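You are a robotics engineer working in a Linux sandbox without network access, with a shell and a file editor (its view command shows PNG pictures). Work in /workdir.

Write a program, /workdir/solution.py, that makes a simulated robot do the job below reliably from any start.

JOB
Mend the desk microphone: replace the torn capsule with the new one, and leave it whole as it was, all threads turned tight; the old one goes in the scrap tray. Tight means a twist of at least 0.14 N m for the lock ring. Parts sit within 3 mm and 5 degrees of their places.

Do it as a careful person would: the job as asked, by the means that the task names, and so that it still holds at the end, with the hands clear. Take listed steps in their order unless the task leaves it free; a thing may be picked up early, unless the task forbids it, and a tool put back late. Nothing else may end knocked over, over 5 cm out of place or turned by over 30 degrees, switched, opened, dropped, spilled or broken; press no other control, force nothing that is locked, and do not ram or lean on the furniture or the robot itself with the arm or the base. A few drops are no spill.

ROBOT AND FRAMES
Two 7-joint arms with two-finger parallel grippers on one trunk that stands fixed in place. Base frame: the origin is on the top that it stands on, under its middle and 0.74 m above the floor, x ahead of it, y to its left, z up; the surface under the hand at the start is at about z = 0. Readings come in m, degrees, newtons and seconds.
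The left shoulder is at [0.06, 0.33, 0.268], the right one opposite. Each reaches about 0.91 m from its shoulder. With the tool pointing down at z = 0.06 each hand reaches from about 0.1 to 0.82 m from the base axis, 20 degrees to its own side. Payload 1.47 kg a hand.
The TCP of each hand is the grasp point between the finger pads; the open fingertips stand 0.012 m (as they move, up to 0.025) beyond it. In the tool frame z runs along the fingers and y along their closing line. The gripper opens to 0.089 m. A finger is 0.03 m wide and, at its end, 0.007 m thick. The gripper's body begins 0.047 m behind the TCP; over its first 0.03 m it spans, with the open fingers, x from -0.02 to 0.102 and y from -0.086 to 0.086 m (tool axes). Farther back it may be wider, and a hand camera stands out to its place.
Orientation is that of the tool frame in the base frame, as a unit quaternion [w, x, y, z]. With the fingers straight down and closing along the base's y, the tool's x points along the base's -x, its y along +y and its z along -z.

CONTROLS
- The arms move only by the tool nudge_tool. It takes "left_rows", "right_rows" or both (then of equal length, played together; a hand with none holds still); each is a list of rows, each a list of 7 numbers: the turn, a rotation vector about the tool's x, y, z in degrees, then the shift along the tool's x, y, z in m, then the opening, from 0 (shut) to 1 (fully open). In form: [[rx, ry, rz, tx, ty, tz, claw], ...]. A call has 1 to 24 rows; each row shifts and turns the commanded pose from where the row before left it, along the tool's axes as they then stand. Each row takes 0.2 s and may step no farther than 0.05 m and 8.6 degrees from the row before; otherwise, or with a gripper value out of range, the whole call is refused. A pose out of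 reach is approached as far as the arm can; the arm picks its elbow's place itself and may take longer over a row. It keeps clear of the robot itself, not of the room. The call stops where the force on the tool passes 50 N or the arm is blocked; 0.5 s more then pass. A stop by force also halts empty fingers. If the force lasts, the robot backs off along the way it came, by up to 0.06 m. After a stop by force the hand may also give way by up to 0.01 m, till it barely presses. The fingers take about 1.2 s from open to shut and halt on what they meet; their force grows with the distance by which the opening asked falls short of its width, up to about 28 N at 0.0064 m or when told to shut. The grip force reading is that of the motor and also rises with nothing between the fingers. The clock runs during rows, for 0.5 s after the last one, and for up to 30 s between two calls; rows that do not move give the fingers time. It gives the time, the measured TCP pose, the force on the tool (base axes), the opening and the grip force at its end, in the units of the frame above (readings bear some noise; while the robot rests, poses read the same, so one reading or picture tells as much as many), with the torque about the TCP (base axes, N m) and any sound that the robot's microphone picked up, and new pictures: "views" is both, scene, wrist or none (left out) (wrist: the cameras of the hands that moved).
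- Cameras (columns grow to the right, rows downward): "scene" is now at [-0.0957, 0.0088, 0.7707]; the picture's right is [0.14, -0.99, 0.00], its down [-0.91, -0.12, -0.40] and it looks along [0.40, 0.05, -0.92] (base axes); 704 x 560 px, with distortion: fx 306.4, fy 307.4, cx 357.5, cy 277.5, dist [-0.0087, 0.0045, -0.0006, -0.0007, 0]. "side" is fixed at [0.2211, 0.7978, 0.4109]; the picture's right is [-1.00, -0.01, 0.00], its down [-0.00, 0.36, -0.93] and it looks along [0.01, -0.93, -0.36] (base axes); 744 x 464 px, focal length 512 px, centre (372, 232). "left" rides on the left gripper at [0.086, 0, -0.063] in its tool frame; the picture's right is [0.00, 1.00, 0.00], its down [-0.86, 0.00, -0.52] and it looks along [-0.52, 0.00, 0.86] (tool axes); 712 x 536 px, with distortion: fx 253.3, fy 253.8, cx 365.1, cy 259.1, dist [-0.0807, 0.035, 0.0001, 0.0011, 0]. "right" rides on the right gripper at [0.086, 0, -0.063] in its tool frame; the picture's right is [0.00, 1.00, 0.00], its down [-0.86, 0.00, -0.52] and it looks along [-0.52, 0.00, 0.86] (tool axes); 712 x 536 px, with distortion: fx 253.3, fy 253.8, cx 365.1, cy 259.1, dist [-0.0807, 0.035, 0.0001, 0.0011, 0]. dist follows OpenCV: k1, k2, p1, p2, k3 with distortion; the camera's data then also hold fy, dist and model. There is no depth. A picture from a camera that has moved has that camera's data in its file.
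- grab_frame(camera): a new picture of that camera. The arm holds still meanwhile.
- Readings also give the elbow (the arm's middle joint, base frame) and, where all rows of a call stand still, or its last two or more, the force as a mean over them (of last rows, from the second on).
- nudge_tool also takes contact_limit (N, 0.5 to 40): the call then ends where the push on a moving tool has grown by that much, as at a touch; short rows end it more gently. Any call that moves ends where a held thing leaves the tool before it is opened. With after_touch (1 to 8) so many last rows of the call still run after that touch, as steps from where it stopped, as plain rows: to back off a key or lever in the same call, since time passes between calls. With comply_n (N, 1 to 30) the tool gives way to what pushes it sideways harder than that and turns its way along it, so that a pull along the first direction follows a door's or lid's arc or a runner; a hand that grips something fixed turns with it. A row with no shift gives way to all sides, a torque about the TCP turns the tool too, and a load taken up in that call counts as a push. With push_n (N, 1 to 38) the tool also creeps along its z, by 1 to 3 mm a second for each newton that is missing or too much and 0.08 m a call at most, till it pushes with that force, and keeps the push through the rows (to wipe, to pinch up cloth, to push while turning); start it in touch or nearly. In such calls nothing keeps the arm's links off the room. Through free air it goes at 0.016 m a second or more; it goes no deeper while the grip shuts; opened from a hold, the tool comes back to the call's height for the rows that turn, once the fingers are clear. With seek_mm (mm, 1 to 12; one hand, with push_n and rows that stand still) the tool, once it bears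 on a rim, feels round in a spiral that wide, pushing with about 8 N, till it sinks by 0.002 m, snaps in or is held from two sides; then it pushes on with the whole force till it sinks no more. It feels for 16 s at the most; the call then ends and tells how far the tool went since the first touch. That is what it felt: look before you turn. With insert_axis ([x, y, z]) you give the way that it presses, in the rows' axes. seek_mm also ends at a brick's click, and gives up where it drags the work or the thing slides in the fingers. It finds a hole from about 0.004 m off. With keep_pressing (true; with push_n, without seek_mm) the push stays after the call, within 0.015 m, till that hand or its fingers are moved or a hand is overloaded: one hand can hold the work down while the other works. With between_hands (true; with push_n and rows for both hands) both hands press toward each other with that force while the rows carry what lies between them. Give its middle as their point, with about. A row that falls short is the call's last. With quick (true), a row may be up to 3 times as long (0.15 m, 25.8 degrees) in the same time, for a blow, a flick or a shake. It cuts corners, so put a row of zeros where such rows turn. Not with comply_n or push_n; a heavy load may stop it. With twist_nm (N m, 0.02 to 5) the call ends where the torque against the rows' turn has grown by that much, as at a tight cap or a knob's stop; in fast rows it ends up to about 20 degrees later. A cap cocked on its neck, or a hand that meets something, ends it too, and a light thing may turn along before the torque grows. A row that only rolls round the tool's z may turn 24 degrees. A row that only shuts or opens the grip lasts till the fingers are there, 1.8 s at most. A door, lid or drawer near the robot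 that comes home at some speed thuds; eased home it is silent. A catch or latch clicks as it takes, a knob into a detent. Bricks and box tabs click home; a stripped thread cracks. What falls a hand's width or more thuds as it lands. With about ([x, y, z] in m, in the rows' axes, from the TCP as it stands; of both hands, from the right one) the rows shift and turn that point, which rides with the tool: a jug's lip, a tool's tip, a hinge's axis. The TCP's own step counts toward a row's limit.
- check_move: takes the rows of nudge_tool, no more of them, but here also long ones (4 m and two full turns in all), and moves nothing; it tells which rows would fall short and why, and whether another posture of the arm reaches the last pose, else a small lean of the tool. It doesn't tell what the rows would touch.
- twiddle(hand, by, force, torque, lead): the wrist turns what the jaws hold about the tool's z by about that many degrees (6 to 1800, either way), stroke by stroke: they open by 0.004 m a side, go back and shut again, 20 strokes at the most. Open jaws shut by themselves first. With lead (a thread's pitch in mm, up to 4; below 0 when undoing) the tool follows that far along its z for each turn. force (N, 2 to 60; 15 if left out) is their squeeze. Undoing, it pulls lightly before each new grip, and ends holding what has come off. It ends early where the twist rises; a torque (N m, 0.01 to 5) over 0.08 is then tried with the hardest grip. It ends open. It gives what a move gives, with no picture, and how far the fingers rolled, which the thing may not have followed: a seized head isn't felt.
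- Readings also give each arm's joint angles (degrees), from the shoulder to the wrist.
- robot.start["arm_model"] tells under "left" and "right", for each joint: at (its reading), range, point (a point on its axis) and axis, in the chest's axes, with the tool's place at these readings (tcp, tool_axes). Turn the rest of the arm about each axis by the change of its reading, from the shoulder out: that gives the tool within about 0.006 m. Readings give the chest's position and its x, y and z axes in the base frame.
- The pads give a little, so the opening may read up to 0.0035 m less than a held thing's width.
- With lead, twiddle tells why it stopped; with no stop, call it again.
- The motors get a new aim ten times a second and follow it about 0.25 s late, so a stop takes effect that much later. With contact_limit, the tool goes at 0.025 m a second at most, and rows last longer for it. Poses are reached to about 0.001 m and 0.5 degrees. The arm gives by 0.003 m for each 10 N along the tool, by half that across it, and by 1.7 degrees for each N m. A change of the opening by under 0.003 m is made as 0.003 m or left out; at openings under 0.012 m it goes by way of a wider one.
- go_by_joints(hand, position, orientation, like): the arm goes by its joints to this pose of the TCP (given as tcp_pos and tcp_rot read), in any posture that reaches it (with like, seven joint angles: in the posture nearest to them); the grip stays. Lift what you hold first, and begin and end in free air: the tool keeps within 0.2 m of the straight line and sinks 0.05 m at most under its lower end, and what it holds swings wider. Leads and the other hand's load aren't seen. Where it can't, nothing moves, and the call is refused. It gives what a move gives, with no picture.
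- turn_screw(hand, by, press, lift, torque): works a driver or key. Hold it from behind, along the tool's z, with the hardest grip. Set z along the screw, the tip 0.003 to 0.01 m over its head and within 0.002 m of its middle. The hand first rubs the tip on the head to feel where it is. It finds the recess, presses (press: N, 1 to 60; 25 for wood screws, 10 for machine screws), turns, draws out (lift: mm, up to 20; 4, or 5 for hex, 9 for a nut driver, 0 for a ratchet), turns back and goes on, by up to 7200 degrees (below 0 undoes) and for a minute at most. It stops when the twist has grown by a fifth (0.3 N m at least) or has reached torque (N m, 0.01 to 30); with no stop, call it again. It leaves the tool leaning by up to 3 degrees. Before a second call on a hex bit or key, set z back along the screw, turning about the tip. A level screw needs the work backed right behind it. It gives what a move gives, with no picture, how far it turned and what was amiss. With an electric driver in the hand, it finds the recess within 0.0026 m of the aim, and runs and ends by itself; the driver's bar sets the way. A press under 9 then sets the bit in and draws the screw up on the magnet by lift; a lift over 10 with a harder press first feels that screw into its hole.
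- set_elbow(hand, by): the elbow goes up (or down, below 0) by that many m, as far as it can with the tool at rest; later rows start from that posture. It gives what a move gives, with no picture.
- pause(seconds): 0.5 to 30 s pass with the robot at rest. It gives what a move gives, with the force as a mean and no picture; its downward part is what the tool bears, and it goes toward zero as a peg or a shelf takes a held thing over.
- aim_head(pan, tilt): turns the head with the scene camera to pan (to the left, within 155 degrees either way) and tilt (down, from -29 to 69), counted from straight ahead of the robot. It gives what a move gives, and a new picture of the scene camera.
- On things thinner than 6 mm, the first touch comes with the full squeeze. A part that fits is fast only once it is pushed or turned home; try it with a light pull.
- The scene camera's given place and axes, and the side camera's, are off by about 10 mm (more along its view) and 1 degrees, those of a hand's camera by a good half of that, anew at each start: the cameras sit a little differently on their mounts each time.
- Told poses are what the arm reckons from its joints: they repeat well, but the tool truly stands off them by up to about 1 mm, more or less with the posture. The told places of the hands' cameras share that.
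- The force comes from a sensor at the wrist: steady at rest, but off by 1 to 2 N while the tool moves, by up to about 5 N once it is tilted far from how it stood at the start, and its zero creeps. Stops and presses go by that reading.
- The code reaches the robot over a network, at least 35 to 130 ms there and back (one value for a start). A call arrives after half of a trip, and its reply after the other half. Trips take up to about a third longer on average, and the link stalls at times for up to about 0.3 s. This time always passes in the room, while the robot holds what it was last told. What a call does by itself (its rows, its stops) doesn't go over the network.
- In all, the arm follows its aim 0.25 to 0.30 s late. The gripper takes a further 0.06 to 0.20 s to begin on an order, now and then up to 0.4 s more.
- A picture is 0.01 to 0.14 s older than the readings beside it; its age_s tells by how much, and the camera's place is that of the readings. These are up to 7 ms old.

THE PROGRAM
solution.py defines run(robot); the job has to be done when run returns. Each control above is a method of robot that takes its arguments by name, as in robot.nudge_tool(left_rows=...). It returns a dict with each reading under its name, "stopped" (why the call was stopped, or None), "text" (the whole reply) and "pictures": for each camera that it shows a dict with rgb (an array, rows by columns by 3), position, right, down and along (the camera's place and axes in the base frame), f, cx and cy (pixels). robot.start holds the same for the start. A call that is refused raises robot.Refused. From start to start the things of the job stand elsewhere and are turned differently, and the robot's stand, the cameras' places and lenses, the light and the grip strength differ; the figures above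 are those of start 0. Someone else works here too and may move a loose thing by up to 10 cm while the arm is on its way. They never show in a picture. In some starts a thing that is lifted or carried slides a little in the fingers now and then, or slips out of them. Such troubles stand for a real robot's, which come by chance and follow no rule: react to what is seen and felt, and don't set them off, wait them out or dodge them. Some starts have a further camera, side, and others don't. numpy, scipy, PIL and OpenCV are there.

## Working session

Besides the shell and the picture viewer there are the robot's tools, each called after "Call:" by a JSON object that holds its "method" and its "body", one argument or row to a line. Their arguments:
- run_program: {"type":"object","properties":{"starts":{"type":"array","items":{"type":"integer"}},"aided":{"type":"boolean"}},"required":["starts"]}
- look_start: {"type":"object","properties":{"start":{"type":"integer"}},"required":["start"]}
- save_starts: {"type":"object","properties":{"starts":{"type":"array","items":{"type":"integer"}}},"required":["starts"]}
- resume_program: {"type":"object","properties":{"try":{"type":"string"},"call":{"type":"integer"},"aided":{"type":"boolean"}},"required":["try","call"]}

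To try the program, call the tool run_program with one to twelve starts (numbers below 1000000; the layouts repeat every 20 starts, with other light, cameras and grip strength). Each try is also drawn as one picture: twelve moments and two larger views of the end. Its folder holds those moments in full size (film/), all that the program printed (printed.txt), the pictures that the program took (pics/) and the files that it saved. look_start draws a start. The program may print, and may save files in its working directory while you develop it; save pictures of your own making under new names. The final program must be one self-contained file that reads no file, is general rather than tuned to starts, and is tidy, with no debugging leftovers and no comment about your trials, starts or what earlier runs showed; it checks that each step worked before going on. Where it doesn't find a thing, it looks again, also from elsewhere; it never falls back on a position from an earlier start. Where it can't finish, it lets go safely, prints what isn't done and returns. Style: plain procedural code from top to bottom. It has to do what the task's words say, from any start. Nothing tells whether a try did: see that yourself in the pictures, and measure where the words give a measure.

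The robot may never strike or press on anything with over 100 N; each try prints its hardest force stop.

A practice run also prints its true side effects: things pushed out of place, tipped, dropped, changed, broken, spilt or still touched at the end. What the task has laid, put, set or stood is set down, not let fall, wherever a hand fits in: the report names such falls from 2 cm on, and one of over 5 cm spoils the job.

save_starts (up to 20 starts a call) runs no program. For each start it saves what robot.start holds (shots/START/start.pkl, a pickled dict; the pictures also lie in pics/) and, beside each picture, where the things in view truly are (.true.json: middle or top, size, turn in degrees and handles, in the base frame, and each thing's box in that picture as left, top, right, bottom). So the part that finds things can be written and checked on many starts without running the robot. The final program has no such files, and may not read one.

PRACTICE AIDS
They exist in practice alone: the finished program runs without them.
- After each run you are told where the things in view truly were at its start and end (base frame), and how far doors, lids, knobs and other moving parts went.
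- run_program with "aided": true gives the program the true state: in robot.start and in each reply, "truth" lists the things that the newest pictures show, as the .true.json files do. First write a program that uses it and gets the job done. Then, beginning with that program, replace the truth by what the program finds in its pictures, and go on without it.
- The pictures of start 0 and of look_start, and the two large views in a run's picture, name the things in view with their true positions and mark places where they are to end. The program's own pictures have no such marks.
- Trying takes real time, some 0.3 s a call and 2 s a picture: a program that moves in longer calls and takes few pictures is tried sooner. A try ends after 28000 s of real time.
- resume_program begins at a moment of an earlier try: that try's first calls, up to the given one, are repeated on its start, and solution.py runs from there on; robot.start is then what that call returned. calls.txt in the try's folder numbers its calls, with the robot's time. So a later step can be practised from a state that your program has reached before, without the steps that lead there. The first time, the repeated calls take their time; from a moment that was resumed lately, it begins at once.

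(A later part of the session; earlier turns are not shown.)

```bash
cd /workdir; python3 -c "
import pickle,json,glob
for i in range(20):
    s=pickle.load(open(f'shots/{i}/start.pkl','rb'))
    t=json.load(open(f'shots/{i}/pics/000_scene.true.json'))
    print(i, list(s['pictures']), s['left_tcp_pos'], s['right_tcp_pos'], s.get('head pan, tilt'))
    print('   ',t)
" | cut -c1-1200; pip list 2>/dev/null
```

```text
0 ['scene', 'right', 'left', 'side'] [0.3952, 0.2417, 0.3059] [0.3791, -0.099, 0.3423] [7.8, 66.5]
    {'time_s': 0.0, 'things': [{'name': 'microphone body', 'centre': [0.206, 0.066, 0.053], 'size': [0.132, 0.132, 0.106], 'yaw': -37.0, 'tilt': 0, 'foot_top_z': [0.0, 0.106], 'box': [329, 268, 378, 313]}, {'name': 'mesh grille', 'centre': [0.206, 0.066, 0.119], 'size': [0.049, 0.049, 0.066], 'yaw': -37.0, 'tilt': 0, 'foot_top_z': [0.086, 0.152], 'box': [343, 257, 362, 284]}, {'name': 'new capsule', 'centre': [0.264, -0.273, 0.007], 'size': [0.028, 0.014, 0.038], 'yaw': -11.0, 'tilt': 92, 'foot_top_z': [-0.001, 0.014], 'box': [473, 279, 488, 291]}, {'name': 'lock ring', 'centre': [0.206, 0.066, 0.085], 'size': [0.057, 0.057, 0.016], 'yaw': -37.0, 'tilt': 0, 'foot_top_z': [0.077, 0.093], 'box': [341, 269, 365, 289]}, {'name': 'scrap tray', 'top': [0.225, 0.28, 0.003], 'size': [0.108, 0.078], 'yaw': -90.0}, {'name': 'microphone leaflet', 'centre': [0.447, 0.067, 0.133], 'size': [0.42, 0.193, 0.265], 'yaw': -82.0, 'tilt': 0, 'foot_top_z': [0.0, 0.265], 'box': [277, 128, 456, 243]}, {'name': 'scrap tray', 'centre': [0.225, 0.28, 0.013], 'size': [0.12, 0.09, 0.025], 'yaw': -90.0, 'tilt': 0, 'foot_top_z': [0.0, 0.025], 'box': [250, 252, 302, 290]}]}
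1 ['scene', 'right', 'left', 'side'] [0.3576, 0.1588, 0.3225] [0.37, -0.1281, 0.3777] [4.1, 65.0]
    {'time_s': 0.0, 'things': [{'name': 'microphone body', 'centre': [0.241, 0.013, 0.053], 'size': [0.132, 0.132, 0.106], 'yaw': -142.0, 'tilt': 0, 'foot_top_z': [0.0, 0.106], 'box': [344, 264, 390, 305]}, {'name': 'mesh grille', 'centre': [0.241, 0.013, 0.119], 'size': [0.049, 0.049, 0.066], 'yaw': -142.0, 'tilt': 0, 'foot_top_z': [0.086, 0.152], 'box': [359, 252, 377, 277]}, {'name': 'new capsule', 'centre': [0.179, -0.162, 0.007], 'size': [0.028, 0.014, 0.038], 'yaw': -166.0, 'tilt': 92, 'foot_top_z': [-0.001, 0.014], 'box': [422, 300, 437, 312]}, {'name': 'lock ring', 'centre': [0.241, 0.013, 0.085], 'size': [0.057, 0.057, 0.016], 'yaw': -142.0, 'tilt': 0, 'foot_top_z': [0.077, 0.093], 'box': [357, 264, 379, 282]}, {'name': 'scrap tray', 'top': [0.225, 0.28, 0.003], 'size': [0.108, 0.078], 'yaw': -90.0}, {'name': 'microphone leaflet', 'centre': [0.449, 0.048, 0.133], 'size': [0.42, 0.193, 0.265], 'yaw': -89.0, 'tilt': 0, 'foot_top_z': [0.0, 0.265], 'box': [281, 142, 444, 251]}, {'name': 'scrap tray', 'centre': [0.225, 0.28, 0.013], 'size': [0.12, 0.09, 0.025], 'yaw': -90.0, 'tilt': 0, 'foot_top_z': [0.0, 0.025], 'box': [251, 266, 299, 299]}]}
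2 ['scene', 'right', 'left', 'side'] [0.3687, 0.131, 0.3574] [0.397, -0.2378, 0.2928] [-4.2, 68.5]
    {'time_s': 0.0, 'things': [{'name': 'microphone body', 'centre': [0.182, -0.002, 0.053], 'size': [0.132, 0.132, 0.106], 'yaw': -118.0, 'tilt': 0, 'foot_top_z': [0.0, 0.106], 'box': [322, 264, 371, 309]}, {'name': 'mesh grille', 'centre': [0.182, -0.002, 0.119], 'size': [0.049, 0.049, 0.066], 'yaw': -118.0, 'tilt': 0, 'foot_top_z': [0.086, 0.152], 'box': [335, 255, 354, 282]}, {'name': 'new capsule', 'centre': [0.234, -0.296, 0.007], 'size': [0.028, 0.014, 0.038], 'yaw': 43.0, 'tilt': 92, 'foot_top_z': [-0.001, 0.014], 'box': [442, 255, 456, 269]}, {'name': 'lock ring', 'centre': [0.182, -0.002, 0.085], 'size': [0.057, 0.057, 0.016], 'yaw': -118.0, 'tilt': 0, 'foot_top_z': [0.077, 0.093], 'box': [333, 267, 357, 286]}, {'name': 'scrap tray', 'top': [0.275, 0.23, 0.003], 'size': [0.108, 0.078], 'yaw': -90.0}, {'name': 'microphone leaflet', 'centre': [0.55, 0.061, 0.133], 'size': [0.42, 0.193, 0.265], 'yaw': -93.0, 'tilt': 0, 'foot_top_z': [0.0, 0.265], 'box': [234, 86, 395, 205]}, {'name': 'scrap tray', 'centre': [0.275, 0.23, 0.013], 'size': [0.12, 0.09, 0.025], 'yaw': -90.0, 'tilt': 0, 'foot_top_z': [0.0, 0.025], 'box': [237, 241, 284, 275]}]}
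3 ['scene', 'right', 'left', 'side'] [0.3764, 0.109, 0.3638] [0.3332, -0.2057, 0.3807] [5.5, 69.2]
    {'time_s': 0.0, 'things': [{'name': 'microphone body', 'centre': [0.167, -0.06, 0.053], 'size': [0.132, 0.132, 0.106], 'yaw': -146.0, 'tilt': 0, 'foot_top_z': [0.0, 0.106], 'box': [366, 264, 419, 315]}, {'name': 'mesh grille', 'centre': [0.167, -0.06, 0.119], 'size': [0.049, 0.049, 0.066], 'yaw': -146.0, 'tilt': 0, 'foot_top_z': [0.086, 0.152], 'box': [387, 259, 411, 287]}, {'name': 'new capsule', 'centre': [0.195, -0.207, 0.007], 'size': [0.028, 0.014, 0.038], 'yaw': -33.0, 'tilt': 92, 'foot_top_z': [-0.001, 0.014], 'box': [442, 276, 459, 291]}, {'name': 'lock ring', 'centre': [0.167, -0.06, 0.085], 'size': [0.057, 0.057, 0.016], 'yaw': -146.0, 'tilt': 0, 'foot_top_z': [0.077, 0.093], 'box': [384, 268, 410, 291]}, {'name': 'scrap tray', 'top': [0.225, 0.33, 0.003], 'size': [0.108, 0.078], 'yaw': -90.0}, {'name': 'microphone leaflet', 'centre': [0.449, 0.037, 0.133], 'size': [0.42, 0.193, 0.265], 'yaw': -89.0, 'tilt': 0, 'foot_top_z': [0.0, 0.265], 'box': [275, 92, 468, 228]}, {'name': 'scrap tray', 'centre': [0.225, 0.33, 0.013], 'size': [0.12, 0.09, 0.025], 'yaw': -90.0, 'tilt': 0, 'foot_top_z': [0.0, 0.025], 'box': [218, 233, 272, 272]}]}
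4 ['scene', 'right', 'left', 'side'] [0.3884, 0.0503, 0.2897] [0.3345, -0.3197, 0.3648] [4.0, 61.8]
    {'time_s': 0.0, 'things': [{'name': 'microphone body', 'centre': [0.196, -0.138, 0.053], 'size': [0.132, 0.132, 0.106], 'yaw': -103.0, 'tilt': 0, 'foot_top_z': [0.0, 0.106], 'box': [396, 300, 444, 346]}, {'name': 'mesh grille', 'centre': [0.196, -0.138, 0.119], 'size': [0.049, 0.049, 0.066], 'yaw': -103.0, 'tilt': 0, 'foot_top_z': [0.086, 0.152], 'box': [417, 293, 440, 318]}, {'name': 'new capsule', 'centre': [0.189, 0.084, 0.007], 'size': [0.028, 0.014, 0.038], 'yaw': -43.0, 'tilt': 92, 'foot_top_z': [-0.001, 0.014], 'box': [332, 310, 345, 325]}, {'name': 'lock ring', 'centre': [0.196, -0.138, 0.085], 'size': [0.057, 0.057, 0.016], 'yaw': -103.0, 'tilt': 0, 'foot_top_z': [0.077, 0.093], 'box': [414, 300, 437, 323]}, {'name': 'scrap tray', 'top': [0.275, 0.18, 0.003], 'size': [0.108, 0.078], 'yaw': -90.0}, {'name': 'microphone leaflet', 'centre': [0.55, -0.126, 0.133], 'size': [0.42, 0.193, 0.265], 'yaw': -107.0, 'tilt': 0, 'foot_top_z': [0.0, 0.265], 'box': [344, 127, 518, 263]}, {'name': 'scrap tray', 'centre': [0.275, 0.18, 0.013], 'size': [0.12, 0.09, 0.025], 'yaw': -90.0, 'tilt': 0, 'foot_top_z': [0.0, 0.025], 'box': [286, 270, 332, 304]}]}
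5 ['scene', 'right', 'left', 'side'] [0.3327, 0.3214, 0.3843] [0.4623, -0.0221, 0.2997] [-1.7, 63.7]
    {'time_s': 0.0, 'things': [{'name': 'microphone body', 'centre': [0.293, 0.086, 0.053], 'size': [0.132, 0.132, 0.106], 'yaw': -120.0, 'tilt': 0, 'foot_top_z': [0.0, 0.106], 'box': [300, 259, 348, 302]}, {'name': 'mesh grille', 'centre': [0.293, 0.086, 0.119], 'size': [0.049, 0.049, 0.066], 'yaw': -120.0, 'tilt': 0, 'foot_top_z': [0.086, 0.152], 'box': [309, 245, 330, 272]}, {'name': 'new capsule', 'centre': [0.166, -0.251, 0.007], 'size': [0.028, 0.014, 0.038], 'yaw': -134.0, 'tilt': 92, 'foot_top_z': [-0.001, 0.014], 'box': [445, 312, 459, 327]}, {'name': 'lock ring', 'centre': [0.293, 0.086, 0.085], 'size': [0.057, 0.057, 0.016], 'yaw': -120.0, 'tilt': 0, 'foot_top_z': [0.077, 0.093], 'box': [309, 257, 332, 277]}, {'name': 'scrap tray', 'top': [0.225, 0.33, 0.003], 'size': [0.108, 0.078], 'yaw': -90.0}, {'name': 'microphone leaflet', 'centre': [0.509, 0.105, 0.133], 'size': [0.42, 0.193, 0.265], 'yaw': -90.0, 'tilt': 0, 'foot_top_z': [0.0, 0.265], 'box': [222, 132, 394, 245]}, {'name': 'scrap tray', 'centre': [0.225, 0.33, 0.013], 'size': [0.12, 0.09, 0.025], 'yaw': -90.0, 'tilt': 0, 'foot_top_z': [0.0, 0.025], 'box': [204, 285, 257, 321]}]}
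6 ['scene', 'right', 'left', 'side'] [0.3713, 0.1239, 0.3272] [0.3176, -0.2287, 0.3711] [-4.2, 69.5]
    {'time_s': 0.0, 'things': [{'name': 'microphone body', 'centre': [0.16, -0.041, 0.053], 'size': [0.132, 0.132, 0.106], 'yaw': -61.0, 'tilt': 0, 'foot_top_z': [0.0, 0.106], 'box': [338, 262, 390, 311]}, {'name': 'mesh grille', 'centre': [0.16, -0.041, 0.119], 'size': [0.049, 0.049, 0.066], 'yaw': -61.0, 'tilt': 0, 'foot_top_z': [0.086, 0.152], 'box': [355, 254, 375, 282]}, {'name': 'new capsule', 'centre': [0.216, -0.173, 0.007], 'size': [0.028, 0.014, 0.038], 'yaw': -156.0, 'tilt': 92, 'foot_top_z': [-0.001, 0.014], 'box': [406, 255, 422, 268]}, {'name': 'lock ring', 'centre': [0.16, -0.041, 0.085], 'size': [0.057, 0.057, 0.016], 'yaw': -61.0, 'tilt': 0, 'foot_top_z': [0.077, 0.093], 'box': [352, 265, 378, 287]}, {'name': 'scrap tray', 'top': [0.225, 0.18, 0.003], 'size': [0.108, 0.078], 'yaw': -90.0}, {'name': 'microphone leaflet', 'centre': [0.488, -0.167, 0.133], 'size': [0.42, 0.193, 0.265], 'yaw': -73.0, 'tilt': 0, 'foot_top_z': [0.0, 0.265], 'box': [313, 70, 486, 226]}, {'name': 'scrap tray', 'centre': [0.225, 0.18, 0.013], 'size': [0.12, 0.09, 0.025], 'yaw': -90.0, 'tilt': 0, 'foot_top_z': [0.0, 0.025], 'box': [250, 246, 300, 284]}]}
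7 ['scene', 'right', 'left', 'side'] [0.4007, 0.4472, 0.3724] [0.4621, 0.0273, 0.3473] [16.2, 66.7]
    {'time_s': 0.0, 'things': [{'name': 'microphone body', 'centre': [0.269, 0.095, 0.053], 'size': [0.132, 0.132, 0.106], 'yaw': -75.0, 'tilt': 0, 'foot_top_z': [0.0, 0.106], 'box': [343, 247, 387, 286]}, {'name': 'mesh grille', 'centre': [0.269, 0.095, 0.119], 'size': [0.049, 0.049, 0.066], 'yaw': -75.0, 'tilt': 0, 'foot_top_z': [0.086, 0.152], 'box': [357, 233, 374, 258]}, {'name': 'new capsule', 'centre': [0.134, -0.192, 0.007], 'size': [0.028, 0.014, 0.038], 'yaw': -175.0, 'tilt': 92, 'foot_top_z': [-0.001, 0.014], 'box': [446, 328, 461, 340]}, {'name': 'lock ring', 'centre': [0.269, 0.095, 0.085], 'size': [0.057, 0.057, 0.016], 'yaw': -75.0, 'tilt': 0, 'foot_top_z': [0.077, 0.093], 'box': [355, 246, 375, 263]}, {'name': 'scrap tray', 'top': [0.275, 0.38, 0.003], 'size': [0.108, 0.078], 'yaw': -90.0}, {'name': 'microphone leaflet', 'centre': [0.484, 0.141, 0.133], 'size': [0.42, 0.193, 0.265], 'yaw': -90.0, 'tilt': 0, 'foot_top_z': [0.0, 0.265], 'box': [299, 110, 459, 246]}, {'name': 'scrap tray', 'centre': [0.275, 0.38, 0.013], 'size': [0.12, 0.09, 0.025], 'yaw': -90.0, 'tilt': 0, 'foot_top_z': [0.0, 0.025], 'box': [280, 226, 300, 258]}, {'name': 'silica gel box', 'centre': [
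8 ['scene', 'right', 'left', 'side'] [0.4213, 0.4836, 0.2856] [0.3179, 0.0444, 0.3927] [27.2, 66.3]
    {'time_s': 0.0, 'things': [{'name': 'microphone body', 'centre': [0.074, 0.164, 0.053], 'size': [0.132, 0.132, 0.106], 'yaw': -137.0, 'tilt': 0, 'foot_top_z': [0.0, 0.106], 'box': [314, 286, 361, 331]}, {'name': 'mesh grille', 'centre': [0.074, 0.164, 0.119], 'size': [0.049, 0.049, 0.066], 'yaw': -137.0, 'tilt': 0, 'foot_top_z': [0.086, 0.152], 'box': [326, 282, 345, 306]}, {'name': 'new capsule', 'centre': [0.136, -0.003, 0.007], 'size': [0.028, 0.014, 0.038], 'yaw': -58.0, 'tilt': 92, 'foot_top_z': [-0.001, 0.014], 'box': [395, 307, 406, 322]}, {'name': 'lock ring', 'centre': [0.074, 0.164, 0.085], 'size': [0.057, 0.057, 0.016], 'yaw': -137.0, 'tilt': 0, 'foot_top_z': [0.077, 0.093], 'box': [325, 291, 348, 310]}, {'name': 'scrap tray', 'top': [0.225, 0.43, 0.003], 'size': [0.108, 0.078], 'yaw': -90.0}, {'name': 'microphone leaflet', 'centre': [0.471, 0.047, 0.133], 'size': [0.42, 0.193, 0.265], 'yaw': -99.0, 'tilt': 0, 'foot_top_z': [0.0, 0.265], 'box': [357, 109, 544, 276]}, {'name': 'scrap tray', 'centre': [0.225, 0.43, 0.013], 'size': [0.12, 0.09, 0.025], 'yaw': -90.0, 'tilt': 0, 'foot_top_z': [0.0, 0.025]}, {'name': 'silica gel box', 'centre': [0.295, 0.77, 0.03], 'size':
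9 ['scene', 'right', 'left', 'side'] [0.3816, 0.0884, 0.3669] [0.3377, -0.1982, 0.3901] [-5.6, 66.0]
    {'time_s': 0.0, 'things': [{'name': 'microphone body', 'centre': [0.214, -0.026, 0.053], 'size': [0.132, 0.132, 0.106], 'yaw': -153.0, 'tilt': 0, 'foot_top_z': [0.0, 0.106], 'box': [325, 264, 375, 310]}, {'name': 'mesh grille', 'centre': [0.214, -0.026, 0.119], 'size': [0.049, 0.049, 0.066], 'yaw': -153.0, 'tilt': 0, 'foot_top_z': [0.086, 0.152], 'box': [339, 252, 359, 280]}, {'name': 'new capsule', 'centre': [0.263, -0.236, 0.007], 'size': [0.028, 0.014, 0.038], 'yaw': 148.0, 'tilt': 92, 'foot_top_z': [-0.001, 0.014], 'box': [420, 255, 435, 268]}, {'name': 'lock ring', 'centre': [0.214, -0.026, 0.085], 'size': [0.057, 0.057, 0.016], 'yaw': -153.0, 'tilt': 0, 'foot_top_z': [0.077, 0.093], 'box': [337, 265, 362, 285]}, {'name': 'scrap tray', 'top': [0.275, 0.18, 0.003], 'size': [0.108, 0.078], 'yaw': -90.0}, {'name': 'microphone leaflet', 'centre': [0.552, -0.218, 0.133], 'size': [0.42, 0.193, 0.265], 'yaw': -87.0, 'tilt': 0, 'foot_top_z': [0.0, 0.265], 'box': [324, 80, 494, 212]}, {'name': 'scrap tray', 'centre': [0.275, 0.18, 0.013], 'size': [0.12, 0.09, 0.025], 'yaw': -90.0, 'tilt': 0, 'foot_top_z': [0.0, 0.025], 'box': [244, 251, 294, 290]}]}
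10 ['scene', 'right', 'left', 'side'] [0.3911, -0.0132, 0.3707] [0.4243, -0.4326, 0.391] [-1.0, 70.1]
    {'time_s': 0.0, 'things': [{'name': 'microphone body', 'centre': [0.135, -0.147, 0.053], 'size': [0.132, 0.132, 0.106], 'yaw': -137.0, 'tilt': 0, 'foot_top_z': [0.0, 0.106], 'box': [380, 268, 433, 318]}, {'name': 'mesh grille', 'centre': [0.135, -0.147, 0.119], 'size': [0.049, 0.049, 0.066], 'yaw': -137.0, 'tilt': 0, 'foot_top_z': [0.086, 0.152], 'box': [402, 262, 428, 291]}, {'name': 'new capsule', 'centre': [0.288, -0.053, 0.007], 'size': [0.028, 0.014, 0.038], 'yaw': -36.0, 'tilt': 92, 'foot_top_z': [-0.001, 0.014], 'box': [359, 230, 374, 244]}, {'name': 'lock ring', 'centre': [0.135, -0.147, 0.085], 'size': [0.057, 0.057, 0.016], 'yaw': -137.0, 'tilt': 0, 'foot_top_z': [0.077, 0.093], 'box': [399, 270, 425, 295]}, {'name': 'scrap tray', 'top': [0.225, 0.23, 0.003], 'size': [0.108, 0.078], 'yaw': -90.0}, {'name': 'microphone leaflet', 'centre': [0.46, 0.013, 0.133], 'size': [0.42, 0.193, 0.265], 'yaw': -81.0, 'tilt': 0, 'foot_top_z': [0.0, 0.265], 'box': [237, 77, 432, 223]}, {'name': 'lint free wipes box', 'centre': [0.295, -0.63, 0.03], 'size': [0.13, 0.09, 0.06], 'yaw': -81.0, 'tilt': 0, 'foot_top_z': [0.0, 0.06], 'box': [610, 228, 623, 241]}]}
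11 ['scene', 'right', 'left', 'side'] [0.3792, 0.0975, 0.3826] [0.4418, -0.2291, 0.3702] [11.3, 63.6]
    {'time_s': 0.0, 'things': [{'name': 'microphone body', 'centre': [0.361, -0.015, 0.053], 'size': [0.132, 0.132, 0.106], 'yaw': -106.0, 'tilt': 0, 'foot_top_z': [0.0, 0.106], 'box': [383, 236, 436, 282]}, {'name': 'mesh grille', 'centre': [0.361, -0.015, 0.119], 'size': [0.049, 0.049, 0.066], 'yaw': -106.0, 'tilt': 0, 'foot_top_z': [0.086, 0.152], 'box': [404, 216, 427, 247]}, {'name': 'new capsule', 'centre': [0.162, -0.083, 0.007], 'size': [0.028, 0.014, 0.038], 'yaw': 33.0, 'tilt': 92, 'foot_top_z': [-0.001, 0.014], 'box': [417, 332, 436, 346]}, {'name': 'lock ring', 'centre': [0.361, -0.015, 0.085], 'size': [0.057, 0.057, 0.016], 'yaw': -106.0, 'tilt': 0, 'foot_top_z': [0.077, 0.093], 'box': [401, 231, 426, 253]}, {'name': 'scrap tray', 'top': [0.162, 0.051, 0.003], 'size': [0.108, 0.078], 'yaw': 18.0}, {'name': 'microphone leaflet', 'centre': [0.591, 0.048, 0.133], 'size': [0.42, 0.193, 0.265], 'yaw': -94.0, 'tilt': 0, 'foot_top_z': [0.0, 0.265], 'box': [316, 73, 511, 228]}, {'name': 'scrap tray', 'centre': [0.162, 0.051, 0.013], 'size': [0.12, 0.09, 0.025], 'yaw': 18.0, 'tilt': 0, 'foot_top_z': [0.0, 0.025], 'box': [346, 299, 392, 356]}]}
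12 ['scene', 'right', 'left', 'side'] [0.3706, 0.5492, 0.3444] [0.391, 0.0252, 0.3852] [37.2, 68.2]
    {'time_s': 0.0, 'things': [{'name': 'microphone body', 'centre': [0.052, 0.168, 0.053], 'size': [0.132, 0.132, 0.106], 'yaw': -72.0, 'tilt': 0, 'foot_top_z': [0.0, 0.106], 'box': [329, 284, 377, 331]}, {'name': 'mesh grille', 'centre': [0.052, 0.168, 0.119], 'size': [0.049, 0.049, 0.066], 'yaw': -72.0, 'tilt': 0, 'foot_top_z': [0.086, 0.152], 'box': [343, 281, 362, 305]}, {'name': 'new capsule', 'centre': [0.274, 0.077, 0.007], 'size': [0.028, 0.014, 0.038], 'yaw': -116.0, 'tilt': 92, 'foot_top_z': [-0.001, 0.014], 'box': [417, 259, 431, 270]}, {'name': 'lock ring', 'centre': [0.052, 0.168, 0.085], 'size': [0.057, 0.057, 0.016], 'yaw': -72.0, 'tilt': 0, 'foot_top_z': [0.077, 0.093], 'box': [341, 291, 365, 309]}, {'name': 'scrap tray', 'top': [0.283, 0.194, 0.003], 'size': [0.108, 0.078], 'yaw': 67.0}, {'name': 'microphone leaflet', 'centre': [0.501, 0.093, 0.133], 'size': [0.42, 0.193, 0.265], 'yaw': -94.0, 'tilt': 0, 'foot_top_z': [0.0, 0.265], 'box': [386, 90, 589, 270]}, {'name': 'silica gel box', 'centre': [0.295, 0.77, 0.03], 'size': [0.13, 0.09, 0.06], 'yaw': -99.0, 'tilt': 0, 'foot_top_z': [0.0, 0.06], 'box': [236, 150, 252, 158]}, {'name': 'scrap tray', 'centre': [0.283
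13 ['scene', 'right', 'left', 'side'] [0.3913, -0.0149, 0.3794] [0.465, -0.408, 0.2927] [1.0, 68.7]
    {'time_s': 0.0, 'things': [{'name': 'microphone body', 'centre': [0.165, -0.071, 0.053], 'size': [0.132, 0.132, 0.106], 'yaw': -100.0, 'tilt': 0, 'foot_top_z': [0.0, 0.106], 'box': [366, 271, 415, 318]}, {'name': 'mesh grille', 'centre': [0.165, -0.071, 0.119], 'size': [0.049, 0.049, 0.066], 'yaw': -100.0, 'tilt': 0, 'foot_top_z': [0.086, 0.152], 'box': [384, 266, 406, 291]}, {'name': 'new capsule', 'centre': [0.289, -0.315, 0.007], 'size': [0.028, 0.014, 0.038], 'yaw': -130.0, 'tilt': 92, 'foot_top_z': [-0.001, 0.014], 'box': [468, 247, 482, 261]}, {'name': 'lock ring', 'centre': [0.165, -0.071, 0.085], 'size': [0.057, 0.057, 0.016], 'yaw': -100.0, 'tilt': 0, 'foot_top_z': [0.077, 0.093], 'box': [381, 275, 405, 296]}, {'name': 'scrap tray', 'top': [0.275, 0.18, 0.003], 'size': [0.108, 0.078], 'yaw': -90.0}, {'name': 'microphone leaflet', 'centre': [0.537, -0.161, 0.133], 'size': [0.42, 0.193, 0.265], 'yaw': -78.0, 'tilt': 0, 'foot_top_z': [0.0, 0.265], 'box': [345, 82, 512, 219]}, {'name': 'lint free wipes box', 'centre': [0.345, -0.68, 0.03], 'size': [0.13, 0.09, 0.06], 'yaw': -81.0, 'tilt': 0, 'foot_top_z': [0.0, 0.06]}, {'name': 'scrap tray', 'centre': [0.275, 0.18, 0.013],
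14 ['scene', 'right', 'left', 'side'] [0.4082, 0.5226, 0.3326] [0.3854, 0.0685, 0.3158] [16.2, 64.6]
    {'time_s': 0.0, 'things': [{'name': 'microphone body', 'centre': [0.142, 0.117, 0.053], 'size': [0.132, 0.132, 0.106], 'yaw': -60.0, 'tilt': 0, 'foot_top_z': [0.0, 0.106], 'box': [321, 288, 366, 331]}, {'name': 'mesh grille', 'centre': [0.142, 0.117, 0.119], 'size': [0.049, 0.049, 0.066], 'yaw': -60.0, 'tilt': 0, 'foot_top_z': [0.086, 0.152], 'box': [333, 282, 351, 306]}, {'name': 'new capsule', 'centre': [0.381, -0.06, 0.007], 'size': [0.028, 0.014, 0.038], 'yaw': 1.0, 'tilt': 92, 'foot_top_z': [-0.001, 0.014], 'box': [411, 251, 423, 261]}, {'name': 'lock ring', 'centre': [0.142, 0.117, 0.085], 'size': [0.057, 0.057, 0.016], 'yaw': -60.0, 'tilt': 0, 'foot_top_z': [0.077, 0.093], 'box': [331, 291, 353, 309]}, {'name': 'scrap tray', 'top': [0.225, 0.38, 0.003], 'size': [0.108, 0.078], 'yaw': -90.0}, {'name': 'microphone leaflet', 'centre': [0.448, 0.246, 0.133], 'size': [0.42, 0.193, 0.265], 'yaw': -108.0, 'tilt': 0, 'foot_top_z': [0.0, 0.265], 'box': [271, 115, 409, 269]}, {'name': 'silica gel box', 'centre': [0.295, 0.72, 0.03], 'size': [0.13, 0.09, 0.06], 'yaw': -99.0, 'tilt': 0, 'foot_top_z': [0.0, 0.06], 'box': [191, 199, 215, 232]}, {'name': 'scrap tray', 'centre': [0.225,
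15 ['scene', 'right', 'left', 'side'] [0.3752, 0.1128, 0.3576] [0.3663, -0.1386, 0.3191] [3.5, 66.5]
    {'time_s': 0.0, 'things': [{'name': 'microphone body', 'centre': [0.241, -0.019, 0.053], 'size': [0.132, 0.132, 0.106], 'yaw': -143.0, 'tilt': 0, 'foot_top_z': [0.0, 0.106], 'box': [352, 246, 409, 298]}, {'name': 'mesh grille', 'centre': [0.241, -0.019, 0.119], 'size': [0.049, 0.049, 0.066], 'yaw': -143.0, 'tilt': 0, 'foot_top_z': [0.086, 0.152], 'box': [371, 232, 395, 264]}, {'name': 'new capsule', 'centre': [0.12, -0.21, 0.007], 'size': [0.028, 0.014, 0.038], 'yaw': -144.0, 'tilt': 92, 'foot_top_z': [-0.001, 0.014], 'box': [456, 318, 475, 335]}, {'name': 'lock ring', 'centre': [0.241, -0.019, 0.085], 'size': [0.057, 0.057, 0.016], 'yaw': -143.0, 'tilt': 0, 'foot_top_z': [0.077, 0.093], 'box': [368, 247, 396, 270]}, {'name': 'scrap tray', 'top': [0.225, 0.23, 0.003], 'size': [0.108, 0.078], 'yaw': -90.0}, {'name': 'microphone leaflet', 'centre': [0.506, 0.084, 0.133], 'size': [0.42, 0.193, 0.265], 'yaw': -90.0, 'tilt': 0, 'foot_top_z': [0.0, 0.265], 'box': [240, 69, 446, 213]}, {'name': 'scrap tray', 'centre': [0.225, 0.23, 0.013], 'size': [0.12, 0.09, 0.025], 'yaw': -90.0, 'tilt': 0, 'foot_top_z': [0.0, 0.025], 'box': [243, 250, 301, 291]}]}
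16 ['scene', 'right', 'left', 'side'] [0.3199, 0.0274, 0.3944] [0.3804, -0.3567, 0.3134] [-6.0, 57.9]
    {'time_s': 0.0, 'things': [{'name': 'microphone body', 'centre': [0.211, -0.118, 0.053], 'size': [0.132, 0.132, 0.106], 'yaw': -13.0, 'tilt': 0, 'foot_top_z': [0.0, 0.106], 'box': [358, 312, 404, 356]}, {'name': 'mesh grille', 'centre': [0.211, -0.118, 0.119], 'size': [0.049, 0.049, 0.066], 'yaw': -13.0, 'tilt': 0, 'foot_top_z': [0.086, 0.152], 'box': [375, 305, 394, 329]}, {'name': 'new capsule', 'centre': [0.253, -0.245, 0.007], 'size': [0.028, 0.014, 0.038], 'yaw': -19.0, 'tilt': 92, 'foot_top_z': [-0.001, 0.014], 'box': [413, 310, 427, 321]}, {'name': 'lock ring', 'centre': [0.211, -0.118, 0.085], 'size': [0.057, 0.057, 0.016], 'yaw': -13.0, 'tilt': 0, 'foot_top_z': [0.077, 0.093], 'box': [372, 314, 394, 333]}, {'name': 'scrap tray', 'top': [0.225, 0.23, 0.003], 'size': [0.108, 0.078], 'yaw': -90.0}, {'name': 'microphone leaflet', 'centre': [0.469, 0.056, 0.133], 'size': [0.42, 0.193, 0.265], 'yaw': -83.0, 'tilt': 0, 'foot_top_z': [0.0, 0.265], 'box': [224, 182, 386, 303]}, {'name': 'lint free wipes box', 'centre': [0.295, -0.63, 0.03], 'size': [0.13, 0.09, 0.06], 'yaw': -81.0, 'tilt': 0, 'foot_top_z': [0.0, 0.06], 'box': [509, 273, 571, 304]}, {'name': 'scrap tray', 'centr
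17 ['scene', 'right', 'left', 'side'] [0.3533, 0.1705, 0.3865] [0.3656, -0.1405, 0.3871] [1.0, 62.4]
    {'time_s': 0.0, 'things': [{'name': 'microphone body', 'centre': [0.316, -0.034, 0.053], 'size': [0.132, 0.132, 0.106], 'yaw': -40.0, 'tilt': 0, 'foot_top_z': [0.0, 0.106], 'box': [348, 255, 388, 290]}, {'name': 'mesh grille', 'centre': [0.316, -0.034, 0.119], 'size': [0.049, 0.049, 0.066], 'yaw': -40.0, 'tilt': 0, 'foot_top_z': [0.086, 0.152], 'box': [362, 241, 377, 264]}, {'name': 'new capsule', 'centre': [0.17, 0.085, 0.007], 'size': [0.028, 0.014, 0.038], 'yaw': 118.0, 'tilt': 92, 'foot_top_z': [-0.001, 0.014], 'box': [323, 306, 335, 319]}, {'name': 'lock ring', 'centre': [0.316, -0.034, 0.085], 'size': [0.057, 0.057, 0.016], 'yaw': -40.0, 'tilt': 0, 'foot_top_z': [0.077, 0.093], 'box': [359, 253, 378, 268]}, {'name': 'scrap tray', 'top': [0.275, 0.23, 0.003], 'size': [0.108, 0.078], 'yaw': -90.0}, {'name': 'scrap tray', 'centre': [0.275, 0.23, 0.013], 'size': [0.12, 0.09, 0.025], 'yaw': -90.0, 'tilt': 0, 'foot_top_z': [0.0, 0.025], 'box': [264, 266, 306, 294]}, {'name': 'microphone leaflet', 'centre': [0.61, 0.028, 0.133], 'size': [0.42, 0.193, 0.265], 'yaw': -90.0, 'tilt': 0, 'foot_top_z': [0.0, 0.265], 'box': [286, 129, 416, 224]}]}
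18 ['scene', 'right', 'left', 'side'] [0.3875, 0.306, 0.3055] [0.3182, -0.0387, 0.3858] [28.6, 55.0]
    {'time_s': 0.0, 'things': [{'name': 'microphone body', 'centre': [0.264, 0.057, 0.053], 'size': [0.132, 0.132, 0.106], 'yaw': -118.0, 'tilt': 0, 'foot_top_z': [0.0, 0.106], 'box': [390, 332, 440, 381]}, {'name': 'mesh grille', 'centre': [0.264, 0.057, 0.119], 'size': [0.049, 0.049, 0.066], 'yaw': -118.0, 'tilt': 0, 'foot_top_z': [0.086, 0.152], 'box': [411, 323, 434, 350]}, {'name': 'new capsule', 'centre': [0.294, -0.155, 0.007], 'size': [0.028, 0.014, 0.038], 'yaw': -155.0, 'tilt': 92, 'foot_top_z': [-0.001, 0.014], 'box': [488, 379, 505, 391]}, {'name': 'lock ring', 'centre': [0.264, 0.057, 0.085], 'size': [0.057, 0.057, 0.016], 'yaw': -118.0, 'tilt': 0, 'foot_top_z': [0.077, 0.093], 'box': [408, 332, 433, 355]}, {'name': 'scrap tray', 'top': [0.225, 0.33, 0.003], 'size': [0.108, 0.078], 'yaw': -90.0}, {'name': 'microphone leaflet', 'centre': [0.496, 0.124, 0.133], 'size': [0.42, 0.193, 0.265], 'yaw': -92.0, 'tilt': 0, 'foot_top_z': [0.0, 0.265], 'box': [352, 184, 526, 341]}, {'name': 'scrap tray', 'centre': [0.225, 0.33, 0.013], 'size': [0.12, 0.09, 0.025], 'yaw': -90.0, 'tilt': 0, 'foot_top_z': [0.0, 0.025], 'box': [295, 298, 347, 343]}]}
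19 ['scene', 'right', 'left', 'side'] [0.3728, 0.1199, 0.3928] [0.3461, -0.1837, 0.3544] [9.1, 65.5]
    {'time_s': 0.0, 'things': [{'name': 'microphone body', 'centre': [0.333, -0.053, 0.053], 'size': [0.132, 0.132, 0.106], 'yaw': -79.0, 'tilt': 0, 'foot_top_z': [0.0, 0.106], 'box': [375, 239, 417, 277]}, {'name': 'mesh grille', 'centre': [0.333, -0.053, 0.119], 'size': [0.049, 0.049, 0.066], 'yaw': -79.0, 'tilt': 0, 'foot_top_z': [0.086, 0.152], 'box': [392, 224, 411, 249]}, {'name': 'new capsule', 'centre': [0.078, -0.129, 0.007], 'size': [0.028, 0.014, 0.038], 'yaw': -89.0, 'tilt': 92, 'foot_top_z': [-0.001, 0.014], 'box': [408, 333, 420, 349]}, {'name': 'lock ring', 'centre': [0.333, -0.053, 0.085], 'size': [0.057, 0.057, 0.016], 'yaw': -79.0, 'tilt': 0, 'foot_top_z': [0.077, 0.093], 'box': [389, 236, 410, 253]}, {'name': 'scrap tray', 'top': [0.225, 0.13, 0.003], 'size': [0.108, 0.078], 'yaw': -90.0}, {'name': 'microphone leaflet', 'centre': [0.553, -0.093, 0.133], 'size': [0.42, 0.193, 0.265], 'yaw': -93.0, 'tilt': 0, 'foot_top_z': [0.0, 0.265], 'box': [348, 115, 502, 237]}, {'name': 'scrap tray', 'centre': [0.225, 0.13, 0.013], 'size': [0.12, 0.09, 0.025], 'yaw': -90.0, 'tilt': 0, 'foot_top_z': [0.0, 0.025], 'box': [308, 260, 353, 296]}]}
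```

```bash
cd /workdir; mkdir -p dev my; cat > dev/tab.py <<'E'
import pickle,json,glob
for i in range(20):
    T={}
    for c in ['scene','left','right','side']:
        for t in json.load(open(f'shots/{i}/pics/000_{c}.true.json'))['things']:
            if 'centre' in t: T[t['name']]=t
    print(i,' | '.join(f"{k[:14]} {v['centre'][0]:.3f} {v['centre'][1]:.3f} {v['yaw']:.0f}" for k,v in sorted(T.items()) if k not in('lock ring','mesh grille')))
E
python3 dev/tab.py
python3 - <<'E'
from PIL import Image
import pickle
ims=[Image.fromarray(pickle.load(open(f'shots/{i}/start.pkl','rb'))['pictures']['scene']['rgb']) for i in range(20)]
print([im.size for im in ims])
for k in range(2):
    W=Image.new('RGB',(4*500,3*400))
    for j,im in enumerate(ims[k*10:k*10+10]):
        W.paste(im.crop((102,60,602,460)),((j%4)*500,(j//4)*400))
    W.save(f'my/scenes{k}.png')
im=Image.open('shots/0/pics/000_left.png').crop((0,100,440,450)).rotate(180).resize((1760,1400),Image.LANCZOS);im.save('my/leaf.png')
E
```

```text
0 microphone bod 0.206 0.066 -37 | microphone lea 0.447 0.067 -82 | new capsule 0.264 -0.273 -11 | scrap tray 0.225 0.280 -90
1 microphone bod 0.241 0.013 -142 | microphone lea 0.449 0.048 -89 | new capsule 0.179 -0.162 -166 | scrap tray 0.225 0.280 -90
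2 microphone bod 0.182 -0.002 -118 | microphone lea 0.550 0.061 -93 | new capsule 0.234 -0.296 43 | scrap tray 0.275 0.230 -90
3 microphone bod 0.167 -0.060 -146 | microphone lea 0.449 0.037 -89 | new capsule 0.195 -0.207 -33 | scrap tray 0.225 0.330 -90
4 microphone bod 0.196 -0.138 -103 | microphone lea 0.550 -0.126 -107 | new capsule 0.189 0.084 -43 | scrap tray 0.275 0.180 -90
5 microphone bod 0.293 0.086 -120 | microphone lea 0.509 0.105 -90 | new capsule 0.166 -0.251 -134 | scrap tray 0.225 0.330 -90
6 microphone bod 0.160 -0.041 -61 | microphone lea 0.488 -0.167 -73 | new capsule 0.216 -0.173 -156 | scrap tray 0.225 0.180 -90
7 microphone bod 0.269 0.095 -75 | microphone lea 0.484 0.141 -90 | new capsule 0.134 -0.192 -175 | scrap tray 0.275 0.380 -90 | silica gel box 0.345 0.720 -99
8 microphone bod 0.074 0.164 -137 | microphone lea 0.471 0.047 -99 | new capsule 0.136 -0.003 -58 | scrap tray 0.225 0.430 -90 | silica gel box 0.295 0.770 -99
9 microphone bod 0.214 -0.026 -153 | microphone lea 0.552 -0.218 -87 | new capsule 0.263 -0.236 148 | scrap tray 0.275 0.180 -90
10 lint free wipe 0.295 -0.630 -81 | microphone bod 0.135 -0.147 -137 | microphone lea 0.460 0.013 -81 | new capsule 0.288 -0.053 -36
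11 microphone bod 0.361 -0.015 -106 | microphone lea 0.591 0.048 -94 | new capsule 0.162 -0.083 33 | scrap tray 0.162 0.051 18
12 microphone bod 0.052 0.168 -72 | microphone lea 0.501 0.093 -94 | new capsule 0.274 0.077 -116 | scrap tray 0.283 0.194 67 | silica gel box 0.295 0.770 -99
13 lint free wipe 0.345 -0.680 -81 | microphone bod 0.165 -0.071 -100 | microphone lea 0.537 -0.161 -78 | new capsule 0.289 -0.315 -130 | scrap tray 0.275 0.180 -90
14 microphone bod 0.142 0.117 -60 | microphone lea 0.448 0.246 -108 | new capsule 0.381 -0.060 1 | scrap tray 0.225 0.380 -90 | silica gel box 0.295 0.720 -99
15 microphone bod 0.241 -0.019 -143 | microphone lea 0.506 0.084 -90 | new capsule 0.120 -0.210 -144 | scrap tray 0.225 0.230 -90
16 lint free wipe 0.295 -0.630 -81 | microphone bod 0.211 -0.118 -13 | microphone lea 0.469 0.056 -83 | new capsule 0.253 -0.245 -19 | scrap tray 0.225 0.230 -90
17 microphone bod 0.316 -0.034 -40 | microphone lea 0.610 0.028 -90 | new capsule 0.170 0.085 118 | scrap tray 0.275 0.230 -90
18 microphone bod 0.264 0.057 -118 | microphone lea 0.496 0.124 -92 | new capsule 0.294 -0.155 -155 | scrap tray 0.225 0.330 -90
19 microphone bod 0.333 -0.053 -79 | microphone lea 0.553 -0.093 -93 | new capsule 0.078 -0.129 -89 | scrap tray 0.225 0.130 -90
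[(704, 560), (704, 560), (704, 560), (704, 560), (704, 560), (704, 560), (704, 560), (704, 560), (704, 560), (704, 560), (704, 560), (704, 560), (704, 560), (704, 560), (704, 560), (704, 560), (704, 560), (704, 560), (704, 560), (704, 560)]
```

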